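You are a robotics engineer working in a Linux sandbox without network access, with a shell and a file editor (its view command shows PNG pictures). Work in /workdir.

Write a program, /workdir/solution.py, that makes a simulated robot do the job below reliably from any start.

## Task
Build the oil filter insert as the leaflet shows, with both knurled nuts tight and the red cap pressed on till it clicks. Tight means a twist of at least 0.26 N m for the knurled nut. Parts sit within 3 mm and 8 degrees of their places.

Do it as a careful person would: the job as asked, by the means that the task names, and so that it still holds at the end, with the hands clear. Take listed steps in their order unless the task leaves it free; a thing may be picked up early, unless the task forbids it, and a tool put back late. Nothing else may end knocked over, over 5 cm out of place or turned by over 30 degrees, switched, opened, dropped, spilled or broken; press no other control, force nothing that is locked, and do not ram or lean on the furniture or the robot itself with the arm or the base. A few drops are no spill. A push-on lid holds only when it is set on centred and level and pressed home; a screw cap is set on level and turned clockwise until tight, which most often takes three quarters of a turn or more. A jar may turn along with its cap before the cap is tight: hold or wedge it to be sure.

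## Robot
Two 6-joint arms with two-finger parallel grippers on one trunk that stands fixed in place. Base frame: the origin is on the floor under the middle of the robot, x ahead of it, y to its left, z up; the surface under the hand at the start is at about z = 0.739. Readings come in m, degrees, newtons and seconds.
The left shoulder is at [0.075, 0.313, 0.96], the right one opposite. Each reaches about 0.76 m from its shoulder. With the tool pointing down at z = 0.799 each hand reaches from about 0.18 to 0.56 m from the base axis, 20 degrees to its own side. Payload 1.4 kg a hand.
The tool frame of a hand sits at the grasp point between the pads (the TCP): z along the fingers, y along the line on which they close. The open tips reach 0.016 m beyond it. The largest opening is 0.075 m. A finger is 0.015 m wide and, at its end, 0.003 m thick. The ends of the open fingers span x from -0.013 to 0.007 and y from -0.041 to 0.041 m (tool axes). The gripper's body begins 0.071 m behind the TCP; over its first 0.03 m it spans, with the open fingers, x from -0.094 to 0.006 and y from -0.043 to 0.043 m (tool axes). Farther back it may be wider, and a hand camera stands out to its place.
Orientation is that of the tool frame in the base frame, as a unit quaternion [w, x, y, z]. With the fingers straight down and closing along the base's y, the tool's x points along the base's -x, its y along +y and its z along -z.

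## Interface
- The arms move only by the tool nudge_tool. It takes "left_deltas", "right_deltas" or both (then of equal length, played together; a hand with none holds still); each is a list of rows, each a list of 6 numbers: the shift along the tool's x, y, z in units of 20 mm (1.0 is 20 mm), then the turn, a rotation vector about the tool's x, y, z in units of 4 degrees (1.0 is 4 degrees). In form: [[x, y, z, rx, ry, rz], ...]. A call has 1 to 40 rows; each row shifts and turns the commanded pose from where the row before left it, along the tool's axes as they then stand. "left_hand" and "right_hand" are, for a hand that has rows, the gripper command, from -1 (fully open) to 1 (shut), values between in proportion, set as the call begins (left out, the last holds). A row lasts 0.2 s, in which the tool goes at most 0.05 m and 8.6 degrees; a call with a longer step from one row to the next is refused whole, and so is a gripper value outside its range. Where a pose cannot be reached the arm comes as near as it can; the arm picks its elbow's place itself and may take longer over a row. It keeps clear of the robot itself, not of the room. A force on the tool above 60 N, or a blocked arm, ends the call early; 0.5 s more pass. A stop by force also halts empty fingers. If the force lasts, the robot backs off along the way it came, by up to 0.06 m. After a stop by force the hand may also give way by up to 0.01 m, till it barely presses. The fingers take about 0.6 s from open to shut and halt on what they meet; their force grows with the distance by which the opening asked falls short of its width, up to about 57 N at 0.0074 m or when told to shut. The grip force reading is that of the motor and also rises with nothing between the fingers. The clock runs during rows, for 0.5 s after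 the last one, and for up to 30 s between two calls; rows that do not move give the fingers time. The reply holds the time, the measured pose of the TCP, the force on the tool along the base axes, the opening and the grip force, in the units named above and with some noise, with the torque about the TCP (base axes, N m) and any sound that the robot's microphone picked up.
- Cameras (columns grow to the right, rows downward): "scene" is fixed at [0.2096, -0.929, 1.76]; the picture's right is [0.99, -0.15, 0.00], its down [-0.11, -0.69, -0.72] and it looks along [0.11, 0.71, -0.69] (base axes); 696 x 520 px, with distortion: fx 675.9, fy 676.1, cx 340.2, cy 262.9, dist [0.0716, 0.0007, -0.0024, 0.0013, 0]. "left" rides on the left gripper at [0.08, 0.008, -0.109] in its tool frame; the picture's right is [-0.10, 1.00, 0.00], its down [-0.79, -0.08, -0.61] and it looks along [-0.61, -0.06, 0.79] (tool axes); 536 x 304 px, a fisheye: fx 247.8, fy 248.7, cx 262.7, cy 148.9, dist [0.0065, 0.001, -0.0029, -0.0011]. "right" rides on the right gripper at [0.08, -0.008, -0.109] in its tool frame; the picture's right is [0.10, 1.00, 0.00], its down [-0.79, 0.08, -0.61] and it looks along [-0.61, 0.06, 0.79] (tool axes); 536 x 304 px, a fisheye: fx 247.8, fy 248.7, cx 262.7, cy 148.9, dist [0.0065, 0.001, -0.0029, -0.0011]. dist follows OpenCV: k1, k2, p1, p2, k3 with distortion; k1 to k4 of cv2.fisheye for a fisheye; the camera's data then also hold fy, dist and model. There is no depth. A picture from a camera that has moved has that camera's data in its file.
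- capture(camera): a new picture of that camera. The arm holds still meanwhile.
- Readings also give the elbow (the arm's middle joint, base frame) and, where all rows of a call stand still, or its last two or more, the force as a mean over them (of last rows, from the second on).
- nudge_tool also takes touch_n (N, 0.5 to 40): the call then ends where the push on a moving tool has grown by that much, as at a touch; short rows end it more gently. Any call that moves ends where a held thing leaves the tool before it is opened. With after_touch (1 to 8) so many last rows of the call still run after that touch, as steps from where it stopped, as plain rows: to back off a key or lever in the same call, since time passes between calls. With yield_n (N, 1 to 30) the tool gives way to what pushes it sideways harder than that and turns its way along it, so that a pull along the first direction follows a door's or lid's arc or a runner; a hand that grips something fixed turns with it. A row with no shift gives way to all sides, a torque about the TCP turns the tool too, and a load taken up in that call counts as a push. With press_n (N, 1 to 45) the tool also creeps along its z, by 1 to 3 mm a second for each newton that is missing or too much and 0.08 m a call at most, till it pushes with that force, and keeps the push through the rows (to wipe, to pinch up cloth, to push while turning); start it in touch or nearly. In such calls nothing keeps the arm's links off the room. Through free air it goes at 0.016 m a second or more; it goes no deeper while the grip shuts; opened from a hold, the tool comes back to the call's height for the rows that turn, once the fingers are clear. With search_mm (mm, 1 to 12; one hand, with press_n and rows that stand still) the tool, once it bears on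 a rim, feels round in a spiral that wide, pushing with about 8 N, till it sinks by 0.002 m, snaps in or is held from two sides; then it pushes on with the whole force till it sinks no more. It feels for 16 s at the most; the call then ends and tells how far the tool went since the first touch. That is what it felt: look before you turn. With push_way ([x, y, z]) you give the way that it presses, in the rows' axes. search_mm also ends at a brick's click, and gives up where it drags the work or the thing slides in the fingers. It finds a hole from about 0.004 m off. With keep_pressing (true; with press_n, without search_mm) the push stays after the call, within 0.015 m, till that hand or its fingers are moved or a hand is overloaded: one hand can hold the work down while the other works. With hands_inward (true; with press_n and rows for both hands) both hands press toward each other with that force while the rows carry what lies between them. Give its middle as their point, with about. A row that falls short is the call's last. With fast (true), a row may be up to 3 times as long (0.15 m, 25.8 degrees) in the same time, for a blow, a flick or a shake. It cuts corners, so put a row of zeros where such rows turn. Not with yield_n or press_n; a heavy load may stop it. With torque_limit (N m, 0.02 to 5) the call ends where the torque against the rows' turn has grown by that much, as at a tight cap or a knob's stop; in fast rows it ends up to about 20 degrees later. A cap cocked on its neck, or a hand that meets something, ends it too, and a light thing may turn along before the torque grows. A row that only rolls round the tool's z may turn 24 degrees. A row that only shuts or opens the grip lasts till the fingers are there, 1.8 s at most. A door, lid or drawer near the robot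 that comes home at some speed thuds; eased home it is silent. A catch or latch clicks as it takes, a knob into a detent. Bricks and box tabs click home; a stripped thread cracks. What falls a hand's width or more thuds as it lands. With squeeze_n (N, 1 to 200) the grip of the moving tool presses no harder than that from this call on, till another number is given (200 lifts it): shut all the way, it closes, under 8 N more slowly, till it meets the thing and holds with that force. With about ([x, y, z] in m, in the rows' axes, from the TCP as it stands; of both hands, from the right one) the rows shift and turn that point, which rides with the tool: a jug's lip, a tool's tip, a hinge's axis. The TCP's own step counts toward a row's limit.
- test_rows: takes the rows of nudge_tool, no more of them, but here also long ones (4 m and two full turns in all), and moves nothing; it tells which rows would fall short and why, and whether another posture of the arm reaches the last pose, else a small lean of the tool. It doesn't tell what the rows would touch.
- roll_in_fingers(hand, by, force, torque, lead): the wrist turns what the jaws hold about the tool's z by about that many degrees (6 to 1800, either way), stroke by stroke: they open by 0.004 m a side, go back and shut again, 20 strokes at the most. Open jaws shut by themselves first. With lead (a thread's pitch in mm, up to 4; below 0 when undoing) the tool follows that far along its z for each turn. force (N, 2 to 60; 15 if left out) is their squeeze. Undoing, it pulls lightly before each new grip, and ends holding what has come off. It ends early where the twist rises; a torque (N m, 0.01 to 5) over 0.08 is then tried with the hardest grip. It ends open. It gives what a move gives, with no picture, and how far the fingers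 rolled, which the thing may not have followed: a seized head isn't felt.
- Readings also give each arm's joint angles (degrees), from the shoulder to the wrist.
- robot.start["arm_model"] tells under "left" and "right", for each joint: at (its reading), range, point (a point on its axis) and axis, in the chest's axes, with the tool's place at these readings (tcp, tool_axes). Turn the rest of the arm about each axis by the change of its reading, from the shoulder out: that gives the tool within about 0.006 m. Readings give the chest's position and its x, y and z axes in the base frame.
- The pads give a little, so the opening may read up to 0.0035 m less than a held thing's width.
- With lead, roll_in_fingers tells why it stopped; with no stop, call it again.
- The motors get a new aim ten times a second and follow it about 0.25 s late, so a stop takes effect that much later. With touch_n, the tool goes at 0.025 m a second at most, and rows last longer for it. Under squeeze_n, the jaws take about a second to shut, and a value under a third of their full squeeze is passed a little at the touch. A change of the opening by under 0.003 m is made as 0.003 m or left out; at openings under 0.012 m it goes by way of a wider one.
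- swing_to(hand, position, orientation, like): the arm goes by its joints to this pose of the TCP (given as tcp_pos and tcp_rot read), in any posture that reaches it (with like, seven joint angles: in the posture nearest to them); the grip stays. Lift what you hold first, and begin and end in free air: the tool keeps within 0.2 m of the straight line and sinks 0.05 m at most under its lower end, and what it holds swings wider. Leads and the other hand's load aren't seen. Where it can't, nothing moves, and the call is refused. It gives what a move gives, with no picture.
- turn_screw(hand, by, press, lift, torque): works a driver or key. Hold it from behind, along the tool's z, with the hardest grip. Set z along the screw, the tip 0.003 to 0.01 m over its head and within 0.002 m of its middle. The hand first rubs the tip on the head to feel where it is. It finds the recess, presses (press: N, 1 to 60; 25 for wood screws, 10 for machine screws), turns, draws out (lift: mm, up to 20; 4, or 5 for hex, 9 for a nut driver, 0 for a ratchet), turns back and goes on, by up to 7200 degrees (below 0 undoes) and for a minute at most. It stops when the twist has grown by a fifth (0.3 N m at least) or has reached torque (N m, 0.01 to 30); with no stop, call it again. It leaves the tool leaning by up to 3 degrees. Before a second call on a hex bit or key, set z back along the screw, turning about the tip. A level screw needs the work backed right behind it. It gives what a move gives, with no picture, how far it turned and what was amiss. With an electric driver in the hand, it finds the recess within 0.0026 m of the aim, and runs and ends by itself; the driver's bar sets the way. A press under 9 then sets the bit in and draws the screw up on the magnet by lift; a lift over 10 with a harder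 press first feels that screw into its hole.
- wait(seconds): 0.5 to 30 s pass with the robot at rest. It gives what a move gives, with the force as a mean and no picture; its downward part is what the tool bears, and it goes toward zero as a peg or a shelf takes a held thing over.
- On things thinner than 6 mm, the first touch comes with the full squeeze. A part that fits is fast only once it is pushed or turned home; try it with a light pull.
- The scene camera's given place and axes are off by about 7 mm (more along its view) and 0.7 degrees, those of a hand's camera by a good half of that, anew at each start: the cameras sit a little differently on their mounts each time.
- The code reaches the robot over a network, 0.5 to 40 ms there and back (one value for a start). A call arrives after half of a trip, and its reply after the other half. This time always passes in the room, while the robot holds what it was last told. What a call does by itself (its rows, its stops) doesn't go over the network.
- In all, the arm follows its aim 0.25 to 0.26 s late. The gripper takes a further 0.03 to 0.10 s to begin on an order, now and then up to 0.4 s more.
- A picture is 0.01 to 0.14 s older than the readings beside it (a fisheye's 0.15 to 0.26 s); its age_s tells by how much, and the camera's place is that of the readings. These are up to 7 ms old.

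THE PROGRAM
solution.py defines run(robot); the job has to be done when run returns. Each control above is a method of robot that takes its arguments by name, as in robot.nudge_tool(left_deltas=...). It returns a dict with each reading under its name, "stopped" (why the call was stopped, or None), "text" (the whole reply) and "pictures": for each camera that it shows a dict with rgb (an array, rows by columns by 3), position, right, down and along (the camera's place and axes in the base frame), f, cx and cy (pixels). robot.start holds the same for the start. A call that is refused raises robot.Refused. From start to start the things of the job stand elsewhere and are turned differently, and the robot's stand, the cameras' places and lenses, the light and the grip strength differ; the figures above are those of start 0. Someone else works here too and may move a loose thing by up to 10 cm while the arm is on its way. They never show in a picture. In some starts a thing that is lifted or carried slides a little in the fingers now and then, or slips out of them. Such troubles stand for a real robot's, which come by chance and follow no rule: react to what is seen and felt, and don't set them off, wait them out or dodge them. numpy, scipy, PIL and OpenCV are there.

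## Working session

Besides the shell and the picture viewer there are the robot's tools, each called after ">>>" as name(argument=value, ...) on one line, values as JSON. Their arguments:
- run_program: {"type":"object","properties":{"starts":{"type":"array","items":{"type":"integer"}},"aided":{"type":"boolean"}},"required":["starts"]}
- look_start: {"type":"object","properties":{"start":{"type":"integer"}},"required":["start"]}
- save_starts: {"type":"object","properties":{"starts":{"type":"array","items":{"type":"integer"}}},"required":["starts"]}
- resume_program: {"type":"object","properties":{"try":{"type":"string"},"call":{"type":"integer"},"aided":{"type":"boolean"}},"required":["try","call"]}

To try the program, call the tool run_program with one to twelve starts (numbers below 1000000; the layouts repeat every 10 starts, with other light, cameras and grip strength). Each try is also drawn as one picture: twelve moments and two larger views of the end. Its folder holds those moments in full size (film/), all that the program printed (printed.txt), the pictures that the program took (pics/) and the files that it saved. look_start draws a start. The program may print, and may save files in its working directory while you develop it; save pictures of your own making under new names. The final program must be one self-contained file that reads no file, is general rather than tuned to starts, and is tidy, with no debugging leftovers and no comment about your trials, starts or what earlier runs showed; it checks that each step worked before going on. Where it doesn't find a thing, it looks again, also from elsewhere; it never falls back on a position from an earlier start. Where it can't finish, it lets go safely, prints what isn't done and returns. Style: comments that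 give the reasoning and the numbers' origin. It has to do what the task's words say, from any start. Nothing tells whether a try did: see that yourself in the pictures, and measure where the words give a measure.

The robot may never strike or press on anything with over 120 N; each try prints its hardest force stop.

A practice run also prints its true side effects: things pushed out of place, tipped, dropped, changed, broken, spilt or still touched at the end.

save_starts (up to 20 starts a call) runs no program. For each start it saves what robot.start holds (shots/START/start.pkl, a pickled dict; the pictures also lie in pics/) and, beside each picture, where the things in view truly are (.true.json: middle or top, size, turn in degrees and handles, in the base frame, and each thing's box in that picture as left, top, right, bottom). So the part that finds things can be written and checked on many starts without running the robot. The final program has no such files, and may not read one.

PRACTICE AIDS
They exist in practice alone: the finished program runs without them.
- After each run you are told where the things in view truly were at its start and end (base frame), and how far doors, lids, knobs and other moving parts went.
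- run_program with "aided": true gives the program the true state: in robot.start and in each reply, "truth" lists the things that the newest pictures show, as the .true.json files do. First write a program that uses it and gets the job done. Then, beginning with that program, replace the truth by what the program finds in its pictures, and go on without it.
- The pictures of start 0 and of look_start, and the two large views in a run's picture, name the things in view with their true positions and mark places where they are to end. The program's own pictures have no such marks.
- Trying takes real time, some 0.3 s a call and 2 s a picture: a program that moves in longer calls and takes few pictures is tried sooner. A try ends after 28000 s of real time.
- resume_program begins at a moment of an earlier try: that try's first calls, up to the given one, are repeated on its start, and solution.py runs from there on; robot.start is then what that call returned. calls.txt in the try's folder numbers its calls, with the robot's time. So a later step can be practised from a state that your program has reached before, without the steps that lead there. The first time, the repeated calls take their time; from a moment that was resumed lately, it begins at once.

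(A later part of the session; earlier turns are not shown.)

```bash
cd /workdir && ls -la . src dev tmp runs | head -150 && wc -l src/*.py dev/*.py
```

```text
.:
total 116
drwxr-xr-x 10 agent agent  4096 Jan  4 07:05 .
drwxr-xr-x 22 root  root   4096 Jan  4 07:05 ..
drwxr-xr-x  2 agent agent  4096 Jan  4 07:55 __pycache__
drwxr-xr-x  3 agent agent  4096 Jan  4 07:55 dev
drwxr-xr-x  2 agent agent  4096 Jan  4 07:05 pics
drwxr-xr-x 27 agent agent  4096 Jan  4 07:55 runs
drwxr-xr-x 22 agent agent  4096 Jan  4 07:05 shots
-rw-r--r--  1 agent agent 71426 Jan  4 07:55 solution.py
drwxr-xr-x  2 agent agent  4096 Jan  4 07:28 src
drwxr-xr-x  3 agent agent  4096 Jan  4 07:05 start0
drwxr-xr-x  2 agent agent  4096 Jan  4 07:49 tmp

dev:
total 272
drwxr-xr-x  3 agent agent  4096 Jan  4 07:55 .
drwxr-xr-x 10 agent agent  4096 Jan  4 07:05 ..
drwxr-xr-x  2 agent agent  4096 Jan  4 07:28 __pycache__
-rwxr-xr-x  1 agent agent   217 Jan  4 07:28 build.sh
-rw-r--r--  1 agent agent  4029 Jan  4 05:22 bundle.py
-rw-r--r--  1 agent agent   798 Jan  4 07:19 ck.py
-rw-r--r--  1 agent agent  1094 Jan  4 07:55 common.py
-rw-r--r--  1 agent agent  2089 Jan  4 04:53 devbot.py
-rw-r--r--  1 agent agent  2660 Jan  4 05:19 errfit.py
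-rw-r--r--  1 agent agent    92 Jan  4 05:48 fake.py
-rw-r--r--  1 agent agent  1762 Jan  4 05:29 fing.py
-rw-r--r--  1 agent agent  4328 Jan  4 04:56 fit1.py
-rw-r--r--  1 agent agent   894 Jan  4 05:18 fit2.py
-rw-r--r--  1 agent agent  1776 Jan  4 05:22 fit3.py
-rw-r--r--  1 agent agent  3288 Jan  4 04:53 kin.py
-rw-r--r--  1 agent agent 69597 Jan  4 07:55 lib.py
-rw-r--r--  1 agent agent   559 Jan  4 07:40 logs.py
-rw-r--r--  1 agent agent   735 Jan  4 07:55 main_a.py
-rw-r--r--  1 agent agent   661 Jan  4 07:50 main_b.py
-rw-r--r--  1 agent agent  2750 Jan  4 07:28 main_close.py
-rw-r--r--  1 agent agent   557 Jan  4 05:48 main_survey.py
-rw-r--r--  1 agent agent   732 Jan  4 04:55 mont.py
-rw-r--r--  1 agent agent  1431 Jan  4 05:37 plot.py
-rw-r--r--  1 agent agent   456 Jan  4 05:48 rec.py
-rw-r--r--  1 agent agent  2178 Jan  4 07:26 sv.py
-rw-r--r--  1 agent agent  1934 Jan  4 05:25 t1.py
-rw-r--r--  1 agent agent  1989 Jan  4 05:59 t10.py
-rw-r--r--  1 agent agent   773 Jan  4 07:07 t11.py
-rw-r--r--  1 agent agent   873 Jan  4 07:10 t12.py
-rw-r--r--  1 agent agent   375 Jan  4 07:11 t13.py
-rw-r--r--  1 agent agent   425 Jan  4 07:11 t14.py
-rw-r--r--  1 agent agent  1736 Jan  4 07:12 t15.py
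-rw-r--r--  1 agent agent   909 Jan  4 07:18 t16.py
-rw-r--r--  1 agent agent   915 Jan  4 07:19 t17.py
-rw-r--r--  1 agent agent   980 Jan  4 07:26 t18.py
-rw-r--r--  1 agent agent   424 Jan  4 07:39 t19.py
-rw-r--r--  1 agent agent   850 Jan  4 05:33 t2.py
-rw-r--r--  1 agent agent   974 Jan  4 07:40 t20.py
-rw-r--r--  1 agent agent  1979 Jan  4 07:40 t21.py
-rw-r--r--  1 agent agent   927 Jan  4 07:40 t22.py
-rw-r--r--  1 agent agent   445 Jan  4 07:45 t23.py
-rw-r--r--  1 agent agent   394 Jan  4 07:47 t24.py
-rw-r--r--  1 agent agent   818 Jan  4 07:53 t25.py
-rw-r--r--  1 agent agent   994 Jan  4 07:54 t26.py
-rw-r--r--  1 agent agent   475 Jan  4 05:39 t3.py
-rw-r--r--  1 agent agent  1974 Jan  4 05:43 t4.py
-rw-r--r--  1 agent agent  1827 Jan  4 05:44 t5.py
-rw-r--r--  1 agent agent   870 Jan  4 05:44 t6.py
-rw-r--r--  1 agent agent   763 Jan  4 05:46 t7.py
-rw-r--r--  1 agent agent  1187 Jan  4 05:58 t8.py
-rw-r--r--  1 agent agent  1084 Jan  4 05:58 t9.py

runs:
total 108
drwxr-xr-x 27 agent agent 4096 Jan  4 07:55 .
drwxr-xr-x 10 agent agent 4096 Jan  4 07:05 ..
drwxr-xr-x  3 agent agent 4096 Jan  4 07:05 002_start1
drwxr-xr-x  2 agent agent 4096 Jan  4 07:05 003_start0
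drwxr-xr-x  2 agent agent 4096 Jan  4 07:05 004_start0
drwxr-xr-x  2 agent agent 4096 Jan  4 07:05 005_start0
drwxr-xr-x  2 agent agent 4096 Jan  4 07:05 005_start1
drwxr-xr-x  2 agent agent 4096 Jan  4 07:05 005_start3
drwxr-xr-x  2 agent agent 4096 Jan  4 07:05 006_start0
drwxr-xr-x  2 agent agent 4096 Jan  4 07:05 007_start0
drwxr-xr-x  2 agent agent 4096 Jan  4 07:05 008_start0
drwxr-xr-x  2 agent agent 4096 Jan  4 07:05 009_start0
drwxr-xr-x  2 agent agent 4096 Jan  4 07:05 009_start1
drwxr-xr-x  2 agent agent 4096 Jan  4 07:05 009_start2
drwxr-xr-x  2 agent agent 4096 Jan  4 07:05 009_start3
drwxr-xr-x  2 agent agent 4096 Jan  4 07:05 009_start4
drwxr-xr-x  2 agent agent 4096 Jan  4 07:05 009_start5
drwxr-xr-x  2 agent agent 4096 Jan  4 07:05 009_start6
drwxr-xr-x  2 agent agent 4096 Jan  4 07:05 009_start7
drwxr-xr-x  2 agent agent 4096 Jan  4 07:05 009_start8
drwxr-xr-x  2 agent agent 4096 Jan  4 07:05 009_start9
drwxr-xr-x  4 agent agent 4096 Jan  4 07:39 010_start0
drwxr-xr-x  4 agent agent 4096 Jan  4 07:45 011_start4
drwxr-xr-x  3 agent agent 4096 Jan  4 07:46 012_start4
drwxr-xr-x  3 agent agent 4096 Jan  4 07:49 013_start4
drwxr-xr-x  3 agent agent 4096 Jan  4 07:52 014_start4
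drwxr-xr-x  4 agent agent 4096 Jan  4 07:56 015_start4

src:
total 96
drwxr-xr-x  2 agent agent  4096 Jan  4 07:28 .
drwxr-xr-x 10 agent agent  4096 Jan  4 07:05 ..
-rw-r--r--  1 agent agent  6401 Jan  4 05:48 a_basics.py
-rw-r--r--  1 agent agent 13680 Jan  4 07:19 b_vision.py
-rw-r--r--  1 agent agent  8985 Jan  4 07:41 c_parts.py
-rw-r--r--  1 agent agent  2604 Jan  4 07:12 d_hand.py
-rw-r--r--  1 agent agent  5282 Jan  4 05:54 e_model.py
-rw-r--r--  1 agent agent  8036 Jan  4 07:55 f_arm.py
-rw-r--r--  1 agent agent  5289 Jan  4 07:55 g_space.py
-rw-r--r--  1 agent agent 10981 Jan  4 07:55 h_bench.py
-rw-r--r--  1 agent agent  3702 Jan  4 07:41 i_plan.py
-rw-r--r--  1 agent agent  4637 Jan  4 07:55 j_job.py

tmp:
total 181104
drwxr-xr-x  2 agent agent     4096 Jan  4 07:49 .
drwxr-xr-x 10 agent agent     4096 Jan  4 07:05 ..
-rw-r--r--  1 agent agent     1742 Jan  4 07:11 W.pkl
-rw-r--r--  1 agent agent  1091713 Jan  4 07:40 a.png
-rw-r--r--  1 agent agent  3258318 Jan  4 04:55 b.png
-rw-r--r--  1 agent agent 16227536 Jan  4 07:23 ck0.pkl
-rw-r--r--  1 agent agent 17206951 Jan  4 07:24 ck1.pkl
-rw-r--r--  1 agent agent 16719535 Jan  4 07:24 ck2.pkl
-rw-r--r--  1 agent agent 14754797 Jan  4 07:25 ck3.pkl
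-rw-r--r--  1 agent agent 15738142 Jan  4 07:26 ck4.pkl
-rw-r--r--  1 agent agent 16228187 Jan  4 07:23 ck5.pkl
-rw-r--r--  1 agent agent 17207616 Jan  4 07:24 ck6.pkl
-rw-r--r--  1 agent agent 16228193 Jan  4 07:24 ck7.pkl
-rw-r--r--  1 agent agent 16228186 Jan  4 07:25 ck8.pkl
-rw-r--r--  1 agent agent 17208261 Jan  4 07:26 ck9.pkl
-rw-r--r--  1 agent agent  1611166 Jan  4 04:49 leaf.png
-rw-r--r--  1 agent agent  1216552 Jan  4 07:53 m.png
-rw-r--r--  1 agent agent  2374266 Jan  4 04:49 m0.png
-rw-r--r--  1 agent agent  2268374 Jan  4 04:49 m1.png
-rw-r--r--  1 agent agent  3258318 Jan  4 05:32 m2.png
-rw-r--r--  1 agent agent  3160527 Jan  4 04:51 ortho.png
-rw-r--r--  1 agent agent  3104813 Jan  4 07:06 ortho10.png
-rw-r--r--  1 agent agent   268730 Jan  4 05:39 p.png
-rw-r--r--  1 agent agent     2266 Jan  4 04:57 poses.pkl
-rw-r--r--  1 agent agent    33053 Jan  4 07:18 things.pkl
   184 src/a_basics.py
   276 src/b_vision.py
   159 src/c_parts.py
    48 src/d_hand.py
   114 src/e_model.py
   162 src/f_arm.py
   109 src/g_space.py
   202 src/h_bench.py
    74 src/i_plan.py
    96 src/j_job.py
    63 dev/bundle.py
    16 dev/ck.py
    23 dev/common.py
    37 dev/devbot.py
    46 dev/errfit.py
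     1 dev/fake.py
    32 dev/fing.py
    76 dev/fit1.py
    18 dev/fit2.py
    26 dev/fit3.py
    64 dev/kin.py
  1424 dev/lib.py
    10 dev/logs.py
    10 dev/main_a.py
    12 dev/main_b.py
    32 dev/main_close.py
    10 dev/main_survey.py
    12 dev/mont.py
    19 dev/plot.py
    11 dev/rec.py
    34 dev/sv.py
    25 dev/t1.py
    29 dev/t10.py
    10 dev/t11.py
    14 dev/t12.py
    10 dev/t13.py
    10 dev/t14.py
    27 dev/t15.py
    16 dev/t16.py
    15 dev/t17.py
    16 dev/t18.py
     7 dev/t19.py
    18 dev/t2.py
    12 dev/t20.py
    35 dev/t21.py
    16 dev/t22.py
     7 dev/t23.py
     8 dev/t24.py
    10 dev/t25.py
    16 dev/t26.py
     8 dev/t3.py
    32 dev/t4.py
    34 dev/t5.py
    13 dev/t6.py
    13 dev/t7.py
    18 dev/t8.py
    20 dev/t9.py
  3839 total
```

```bash
cd /workdir && cat src/a_basics.py src/b_vision.py
```

```text
"""Builds the oil filter insert: bush, shaft, 8 candles, 2 tubes, top plate, 2 nuts, gear, cap.

The arms' readings are several degrees off, so each arm first calibrates itself on the drilled
base, which is bolted to the bench. All later work is done in the base's frame, here "the world":
origin on the bench under the middle of the base, y along the line of the two tie rods, z up.
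Parts are found and measured by laying their known outlines on the edges in the pictures.
The base is too far off for a hand that points straight down, so every grasp leans; a small
planner chooses the hand, its lean and its heading for reach and clearance.
Lengths are in metres and angles in radians, unless a name or a comment says otherwise.
"""
import itertools

import cv2
import numpy as np
from scipy.ndimage import gaussian_filter1d, maximum_filter
from scipy.sparse.csgraph import dijkstra
from scipy.spatial import ConvexHull
from scipy.spatial.distance import cdist
from scipy.spatial.transform import Rotation

MM = 1e-3
DEG = np.pi / 180
EX, EY, EZ = np.eye(3)
norm = np.linalg.norm


class Trouble(Exception):
    """A step did not work out."""


# ---------------------------------------------------------------- geometry
# A pose is a 4 x 4 matrix; most helpers also take stacks of them.

def unit(v):
    return v / (norm(v, axis=-1, keepdims=True) + 1e-12)


def turn(axis, angle):
    """Rotation matrices about coordinate axis 0, 1 or 2."""
    angle = np.asarray(angle, float)
    i, j = (axis + 1) % 3, (axis + 2) % 3
    R = np.zeros(angle.shape + (3, 3))
    R[..., axis, axis] = 1
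    R[..., i, i] = R[..., j, j] = np.cos(angle)
    R[..., j, i] = np.sin(angle)
    R[..., i, j] = -np.sin(angle)
    return R


def rot_exp(v):
    return cv2.Rodrigues(np.array(v, float))[0]


def rot_log(R):
    return Rotation.from_matrix(R).as_rotvec()


def pose(p=(0, 0, 0), R=np.eye(3)):
    p, R = np.asarray(p, float), np.asarray(R, float)
    T = np.zeros(np.broadcast_shapes(p.shape[:-1], R.shape[:-2]) + (4, 4))
    T[..., :3, :3], T[..., :3, 3], T[..., 3, 3] = R, p, 1
    return T


def inv(T):
    R = np.swapaxes(T[..., :3, :3], -1, -2)
    return pose(-(R @ T[..., :3, 3:])[..., 0], R)


def apply(T, P):
    """Points P (n x 3) carried by each pose of T."""
    return np.asarray(P, float) @ np.swapaxes(T[..., :3, :3], -1, -2) + T[..., None, :3, 3]


def point(T, p):
    return T[..., :3, :3] @ np.asarray(p, float) + T[..., :3, 3]


def shifted(T, d):
    return pose(T[..., :3, 3] + d, T[..., :3, :3])


def moved(T, d):
    """T shifted by d[:3] and turned about its own origin by the rotation vector d[3:]."""
    return pose(T[:3, 3] + d[:3], rot_exp(d[3:]) @ T[:3, :3])


def offset(A, B):
    """The d for which moved(B, d) is A."""
    return np.r_[A[:3, 3] - B[:3, 3], rot_log(A[:3, :3] @ B[:3, :3].T)]


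def upright(p, yaw=0.0):
    return pose(p, turn(2, yaw))


def yaw_of(T):
    return np.arctan2(T[..., 1, 0], T[..., 0, 0])


def lean_of(T):
    return np.arccos(np.clip(T[..., 2, 2], -1, 1))


def wrap(angle, period=2 * np.pi):
    return (angle + period / 2) % period - period / 2


def ring(radius, count, z=0.0, phase=0.0):
    a = phase + np.arange(count) * 2 * np.pi / count
    return np.c_[radius * np.cos(a), radius * np.sin(a), np.full(count, z)]


def grid(*axes):
    return np.stack(np.meshgrid(*axes, indexing="ij"), -1).reshape(-1, len(axes))


def attitude(heading, lean):
    """Tool axes with a level closing line and the fingers leaning from down toward heading."""
    return turn(2, heading) @ turn(1, np.pi - np.asarray(lean))


# ---------------------------------------------------------------- arm kinematics
# Link lengths and joint ranges are those of robot.start["arm_model"], with the right arm's
# signs. Poses here are relative to the point where the first axis meets the shoulder's level.

SHOULDER, UPPER_ARM, WRIST = 0.02, 0.264, 0.074
FOREARM, TOOL = np.array([-0.06, 0, 0.245]), np.array([0.044, 0, 0.1663])
JOINT_LOW = np.array([-148, -88, 2, -88, 2, -118]) * DEG
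JOINT_HIGH = np.array([148, 118, 175, 88, 178, 118]) * DEG
STRETCHED = 22 * DEG  # the elbow is straight at 14 degrees; keep away from that


def chain(q):
    """The tool's pose, and a point on each joint's axis and its direction."""
    R1 = turn(2, q[..., 0])
    R2 = R1 @ turn(1, q[..., 1])
    R3 = R2 @ turn(1, q[..., 2])
    R4 = R3 @ turn(1, q[..., 3])
    R = R4 @ turn(0, q[..., 4] - np.pi / 2) @ turn(2, q[..., 5])
    shoulder = R1[..., 0] * SHOULDER
    elbow = shoulder + R2[..., 2] * UPPER_ARM
    wrist = elbow + R3 @ FOREARM
    hub = wrist + R4[..., 2] * WRIST
    points = np.stack([0 * hub, shoulder, elbow, wrist, hub, hub], -2)
    axes = np.stack([R1[..., 2], R1[..., 1], R1[..., 1], R1[..., 1], R4[..., 0], R[..., 2]], -2)
    return pose(hub + R @ TOOL, R), points, axes


def joints_for(T):
    """Joint angles with the elbow up; a pose out of reach gives a straight elbow."""
    hub = T[..., :3, 3] - T[..., :3, :3] @ TOOL
    q1 = np.arctan2(hub[..., 1], hub[..., 0])
    M = turn(2, -q1) @ T[..., :3, :3]
    pitch = np.arctan2(M[..., 0, 2], M[..., 2, 2]) % (2 * np.pi)
    q5 = np.arccos(np.clip(M[..., 1, 2], -1, 1))
    N = turn(0, np.pi / 2 - q5) @ turn(1, -pitch) @ M
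    x = np.hypot(hub[..., 0], hub[..., 1]) - SHOULDER - WRIST * np.sin(pitch)
    z = hub[..., 2] - WRIST * np.cos(pitch)
    a, b = UPPER_ARM, norm(FOREARM)
    bend = np.arccos(np.clip((x * x + z * z - a * a - b * b) / (2 * a * b), -1, 1))
    q2 = np.arctan2(x, z) - np.arctan2(b * np.sin(bend), a + b * np.cos(bend))
    q3 = bend + np.arctan2(-FOREARM[0], FOREARM[2])
    return np.stack([q1, q2, q3, pitch - q2 - q3, q5, np.arctan2(N[..., 1, 0], N[..., 0, 0])], -1)


def joint_room(q):
    """How far the joint that is nearest to its end still is from it."""
    room = np.minimum(q - JOINT_LOW, JOINT_HIGH - q).min(-1)
    return np.minimum(room, (q[..., 2] - STRETCHED) / 3)


def motion_per_joint(points, axes, at):
    """6 x 6: shift of the point at, and turn, for a unit turn of each joint."""
    return np.c_[np.cross(axes, at - points), axes].T


def sag_levers(q):
    """For the three pitch joints: how far out from each the weight behind it hangs."""
    T, points, axes = chain(q)
    weight = points[..., 4, :] + 0.06 * T[..., :3, 2]
    levers = np.cross(axes[..., 1:4, :], weight[..., None, :] - points[..., 1:4, :])
    return -levers[..., 2]


# ---------------------------------------------------------------- pictures

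def sample(image, uv):
    """Bilinear reading of an image at any array of pixel positions."""
    flat = uv.reshape(-1, 2).astype(np.float32)
    rows = np.zeros((-(-max(len(flat), 1) // 512) * 512, 2), np.float32)
    rows[:len(flat)] = flat
    out = cv2.remap(image, rows.reshape(-1, 512, 2), None, cv2.INTER_LINEAR,
                    borderMode=cv2.BORDER_REPLICATE)
    return out.reshape((-1,) + image.shape[2:])[:len(flat)].reshape(uv.shape[:-1] + image.shape[2:])


def given_pose(picture):
    U, _, V = np.linalg.svd(np.array([picture["right"], picture["down"], picture["along"]]).T)
    return pose(picture["position"], U @ V)


class View:
    """A picture with its camera's pose T, and the convex pieces of the hand that block it."""

    def __init__(self, picture, T, blockers=()):
        self.picture, self.T, self.blockers = picture, T, blockers
        self.focus = np.array([picture["f"], picture["fy"]])
        self.middle = np.array([picture["cx"], picture["cy"]])
        self.dist = np.array(picture["dist"])
        # Blur spreads light, not grey values: only in linear light does an edge stay in place.
        self.light = (np.asarray(picture["rgb"], np.float32) / 255) ** np.float32(2.2)
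        self.size = np.array(self.light.shape[1::-1])
        self._slopes = None

    @property
    def eye(self):
        return self.T[:3, 3]

    def pixels(self, P):
        """Where points show, by the fisheye model of OpenCV."""
        X = (P - self.eye) @ self.T[:3, :3]
        r = np.hypot(X[..., 0], X[..., 1]) + 1e-12
        t = np.arctan2(r, X[..., 2])
        s, k = np.minimum(t * t, 2.0), self.dist
        xy = X[..., :2] * (t * (1 + s * (k[0] + s * (k[1] + s * (k[2] + s * k[3])))) / r)[..., None]
        return xy * self.focus + self.middle

    def pixel_rates(self, P):
        """Pixels of the points, and how they move per metre (n x 2 x 3)."""
        uv = self.pixels(P)
        return uv, np.stack([(self.pixels(P + 1e-5 * e) - uv) * 1e5 for e in np.eye(3)], -1)

    def framed(self, uv, border=2.0):
        inside = ((uv > border) & (uv < self.size - 1 - border)).all(-1)
        return inside & (norm(uv - self.size / 2, axis=-1) < self.size[0] / 2 - border)  # black corners

    def slopes(self):
        """Relative change of each colour per pixel, across and down (rows x columns x 3 x 2)."""
        if self._slopes is None:
            soft = cv2.GaussianBlur(self.light, (0, 0), 0.8)
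            level = cv2.GaussianBlur(self.light, (0, 0), 1.5) + DARKNESS
            self._slopes = [cv2.Sobel(soft, -1, *d, scale=1 / 8) / level for d in ((1, 0), (0, 1))]
        return self._slopes

    def sees(self, P, columns=()):
        """Which points are in the picture and not behind the hand or one of the columns."""
        free = self.framed(self.pixels(P))
        way = self.eye - P
        for planes in self.blockers:
            planes = planes @ inv(self.T)
            start, rate = P @ planes[:, :3].T + planes[:, 3], way @ planes[:, :3].T
            cut = -start / np.where(abs(rate) < 1e-9, 1e-9, rate)
            enter = np.where(rate <= -1e-9, cut, 0).max(1, initial=0)
            free &= enter >= np.where(rate > -1e-9, cut, 1).min(1, initial=1)
        if len(columns):
            free &= ~pierces(P, way, np.asarray(columns)).any(1)
        return free


DARKNESS = 0.012  # linear light below which a picture is mostly grain


def pierces(P, way, columns):
    """Whether the stretch from P to P + way runs through each column (foot, axis, height, radius)."""
    foot, axis, height, radius = columns[:, :3], columns[:, 3:6], columns[:, 6], columns[:, 7]
    rel = P[:, None] - foot
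    z, dz = (rel * axis).sum(-1), way @ axis.T
    dz = np.where(abs(dz) < 1e-9, 1e-9, dz)
    a = (way * way).sum(-1)[:, None] - dz * dz + 1e-12
    b = (rel * way[:, None]).sum(-1) - z * dz
    square = b * b - a * ((rel * rel).sum(-1) - z * z - radius ** 2)
    root = np.sqrt(np.maximum(square, 0))
    enter = np.maximum(np.maximum((-b - root) / a, np.minimum(-z / dz, (height - z) / dz)), 0)
    leave = np.minimum(np.minimum((-b + root) / a, np.maximum(-z / dz, (height - z) / dz)), 1)
    return (square > 0) & (enter < leave)


# An outline is an array with a row for each point on an edge: its place (3), the edge's
# direction (3), the direction out of the thing (3), and whether it is brighter outside (1),
# darker (-1) or may be either (0).

def circle_edge(radius, z, centre=(0, 0), brighter=0, pitch=2 * MM):
    out = ring(1.0, int(np.clip(2 * np.pi * radius / pitch, 12, 90)))
    return np.c_[out * radius + [*centre, z], np.cross(EZ, out), out, np.full(len(out), brighter)]


def line_edge(a, b, out, brighter=0, pitch=2.5 * MM):
    a, b = np.asarray(a, float), np.asarray(b, float)
    count = int(np.clip(norm(b - a) / pitch, 2, 30))
    t = (np.arange(count)[:, None] + 0.5) / count
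    return np.c_[a + t * (b - a), np.tile(np.r_[unit(b - a), out, brighter], (count, 1))]


def box_edge(half, z, brighter=0, pitch=2.5 * MM):
    corners = np.array([[1, 1, 0], [-1, 1, 0], [-1, -1, 0], [1, -1, 0], [1, 1, 0]]) * [*half, 0] + z * EZ
    return np.vstack([line_edge(a, b, np.cross(unit(b - a), EZ), brighter, pitch)
                      for a, b in zip(corners, corners[1:])])


def carried(T, outline):
    R = T[:3, :3].T
    return np.c_[apply(T, outline[:, :3]), outline[:, 3:6] @ R, outline[:, 6:9] @ R, outline[:, 9]]


def carry_columns(T, columns):
    return np.c_[apply(T, columns[:, :3]), columns[:, 3:6] @ T[:3, :3].T, columns[:, 6:]]


def across(view, outline):
    """Pixels of an outline, its outward normals in the picture, and the pixels' rates."""
    uv, rates = view.pixel_rates(outline[:, :3])
    along = unit((rates @ outline[:, 3:6, None])[..., 0])
    normal = np.c_[-along[:, 1], along[:, 0]]
    outward = ((rates @ outline[:, 6:9, None])[..., 0] * normal).sum(1)
    return uv, normal * np.where(outward < 0, -1, 1)[:, None], rates


def find_edges(view, outline, window):
    """How many pixels outside of each outline point the picture's edge lies, how surely (0 to 1),
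    and how many pixels the point moves that way per metre."""
    uv, normal, rates = across(view, outline)
    steps = np.arange(-window - 3, window + 3.01, 0.5)
    line = uv[:, None] + normal[:, None] * steps[:, None]
    beside = (normal[:, ::-1] * [1, -1])[:, None] * 0.8
    profile = sum(sample(view.light, line + k * beside) for k in (-1, 0, 1)) / 3
    level = profile.mean(1, keepdims=True)
    level = (level + level.mean(2, keepdims=True)) / 2 + DARKNESS
    slope = 2 * gaussian_filter1d(profile / level, 1.5, axis=1, order=1)
    size = np.sqrt((slope ** 2).mean(2))
    peak = (size[:, 1:-1] > size[:, :-2]) & (size[:, 1:-1] >= size[:, 2:])
    peak &= (slope.mean(2)[:, 1:-1] * outline[:, 9:] >= 0) & (abs(steps[1:-1]) <= window)
    # A step of a tenth in brightness gives 0.04 a pixel, which is just above grain and wood figure.
    sure = size[:, 1:-1] ** 2 / (size[:, 1:-1] ** 2 + 0.05 ** 2) * peak
    best = (sure * size[:, 1:-1] ** 0.5 * np.exp(-(steps[1:-1] / window) ** 2)).argmax(1)
    row = np.arange(len(uv))
    a, b, c = (size[row, best + k] for k in range(3))
    found = steps[best + 1] + 0.25 * np.clip((a - c) / np.minimum(a - 2 * b + c, -1e-9), -2, 2)
    return found, sure[row, best], (normal[:, :, None] * rates).sum(1)


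def edge_strength(view, uv, normal, brighter):
    """0 to 1: how clear an edge with this normal the picture has at each pixel position."""
    gx, gy = (sample(s, uv) for s in view.slopes())
    nx, ny = normal[..., :1].astype(np.float32), normal[..., 1:].astype(np.float32)
    slope, cross = gx * nx + gy * ny, gy * nx - gx * ny
    size = np.maximum((slope ** 2 - 2 * cross ** 2).mean(-1), 0)
    return size / (size + 0.07 ** 2) * (slope.mean(-1) * brighter >= 0) * view.framed(uv)


def best_shift(views, outline_of, T, shifts):
    """T moved by the one of the shifts at which its outline meets the most edges."""
    total, count = np.zeros(len(shifts)), 0
    for view in views:
        outline = outline_of(view, T)
        outline = outline[::len(outline) // 120 + 1]
        if len(outline):
            _, normal, _ = across(view, outline)
            uv = view.pixels(outline[:, :3] + shifts[:, None])
            total += edge_strength(view, uv, normal, outline[:, 9]).sum(1)
            count += len(outline)
    return shifted(T, shifts[total.argmax()]), total.max() / max(count, 1)


class Fit:
    """Lays an outline on the edges in the views, starting at the pose start.

    outline_of(view, T) gives the visible outline; prior is the inverse covariance (6 x 6) of the
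    pose about expected. Afterwards T is the pose, support the share of the outline that has an
    edge within a pixel, and H and g are the normal equations of the pictures alone at T.
    """
    PIXEL = 0.45  # neighbouring points err together, so this is about twice their scatter

    def __init__(self, views, outline_of, expected, prior, start=None, windows=(5, 3, 2, 1.5, 1.5)):
        self.T = expected if start is None else start
        self.H, self.g, self.support, self.count = np.zeros((6, 6)), np.zeros(6), 0.0, 0
        for window in windows:
            rows = []
            for view in views:
                outline = outline_of(view, self.T)
                if len(outline):
                    found, sure, rate = find_edges(view, outline, window)
                    rows.append(np.c_[found, sure, rate, np.cross(outline[:, :3] - self.T[:3, 3], rate)])
            if not rows:
                return
            rows = np.vstack(rows)
            found, sure, J = rows[:, 0], rows[:, 1], rows[:, 2:]
            pull, step = prior @ offset(expected, self.T), np.zeros(6)
            for scale in np.linspace(0.8, 0.4, 5) * window:
                weight = sure / (1 + ((found - J @ step) / scale) ** 2) ** 2 / self.PIXEL ** 2
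                self.H = J.T @ (J * weight[:, None])
                step = np.linalg.solve(self.H + prior, J.T @ (weight * found) + pull)
            self.T = moved(self.T, step)
            left = found - J @ step
            self.g = J.T @ (weight * left)
            self.count, self.support = len(left), float((sure * (abs(left) < 1)).mean())
        self.spread = np.sqrt(np.diag(np.linalg.inv(self.H + prior)))


def belief(shift, tilt, R=np.eye(3)):
    """Inverse covariance of a pose from its spreads along and about the axes R."""
    P = np.zeros((6, 6))
    P[:3, :3] = R / np.broadcast_to(shift, 3) ** 2 @ R.T
    P[3:, 3:] = R / np.broadcast_to(tilt, 3) ** 2 @ R.T
    return P


class Chart:
    """The views laid flat on the level plane at height z and averaged.

    Only what lies at that height falls on the same spot in all of them. An edge is kept as a
    complex number with twice its normal's angle, so that it adds up whichever side is brighter.
    """
    STEP, BLOCK = 1.25 * MM, 4  # a pixel covers 1.4 mm of the bench from 0.35 m

    def __init__(self, views, low, high, z, columns=()):
        axes = [np.arange(a, b, self.STEP * self.BLOCK) for a, b in zip(low, high)]
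        self.corner = np.array(low) - self.STEP * (self.BLOCK - 1) / 2
        spots = grid(*axes, [z])
        fine = lambda a: cv2.resize(a.reshape(*map(len, axes), -1).astype(np.float32), None,
                                    fx=self.BLOCK, fy=self.BLOCK)
        self.edges, self.colour, total = 0j, 0.0, 0.5  # a spot that only one view shows counts for less
        for view in views:
            way = view.eye - spots
            weight = fine(view.sees(spots, columns) * np.clip(way[:, 2] * 0.4 ** 3 / norm(way, axis=1) ** 4, 0, 2))
            flat = np.log(cv2.GaussianBlur(sample(view.light, fine(view.pixels(spots))), (0, 0), 0.6) + DARKNESS)
            slope = (cv2.Scharr(flat, -1, 0, 1) + 1j * cv2.Scharr(flat, -1, 1, 0)) / 32
            edge = (slope * slope).mean(2)
            self.edges += weight * edge / (abs(edge) + 0.08 ** 2)
            self.colour += weight[..., None] * flat
            total += weight
        self.edges /= total
        self.colour /= total[..., None]

    def matches(self, outline, yaws, count, paint=None):
        """The upright poses on the bench at which a level outline meets the most edges.

        paint is (spots, hue): at these spots, the logarithms of the colour times hue should make 1.
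        """
        outline = outline[::len(outline) // 150 + 1]
        pad = int(norm(outline[:, :2], axis=1).max() / self.STEP) + 2
        spots, hue = paint or (np.zeros((1, 3)), np.zeros(3))
        edges, tint = np.pad(self.edges, pad), np.pad(np.clip(self.colour @ hue, 0, 1), pad)
        rows, columns = self.edges.shape

        def mean_at(field, points, weights):
            cells = pad + np.round(points[:, :2] / self.STEP).astype(int)
            return sum(field[i:i + rows, j:j + columns] * weight
                       for (i, j), weight in zip(cells, weights.tolist())).real / len(cells)

        best, best_yaw = np.zeros((2, rows, columns))
        for yaw in yaws:
            turned = carried(upright((0, 0, 0), yaw), outline)
            score = mean_at(edges, turned, (turned[:, 6] - 1j * turned[:, 7]) ** 2)
            score += mean_at(tint, spots @ turn(2, yaw).T, np.ones(len(spots)))
            best_yaw[score > best] = yaw
            best = np.maximum(best, score)
        cells = np.argwhere(best == maximum_filter(best, 2 * max(pad // 2, 6) + 1))
        cells = cells[np.argsort(-best[tuple(cells.T)])[:count]]
        return [upright([*(self.corner + cell * self.STEP), 0], best_yaw[tuple(cell)]) for cell in cells]
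```

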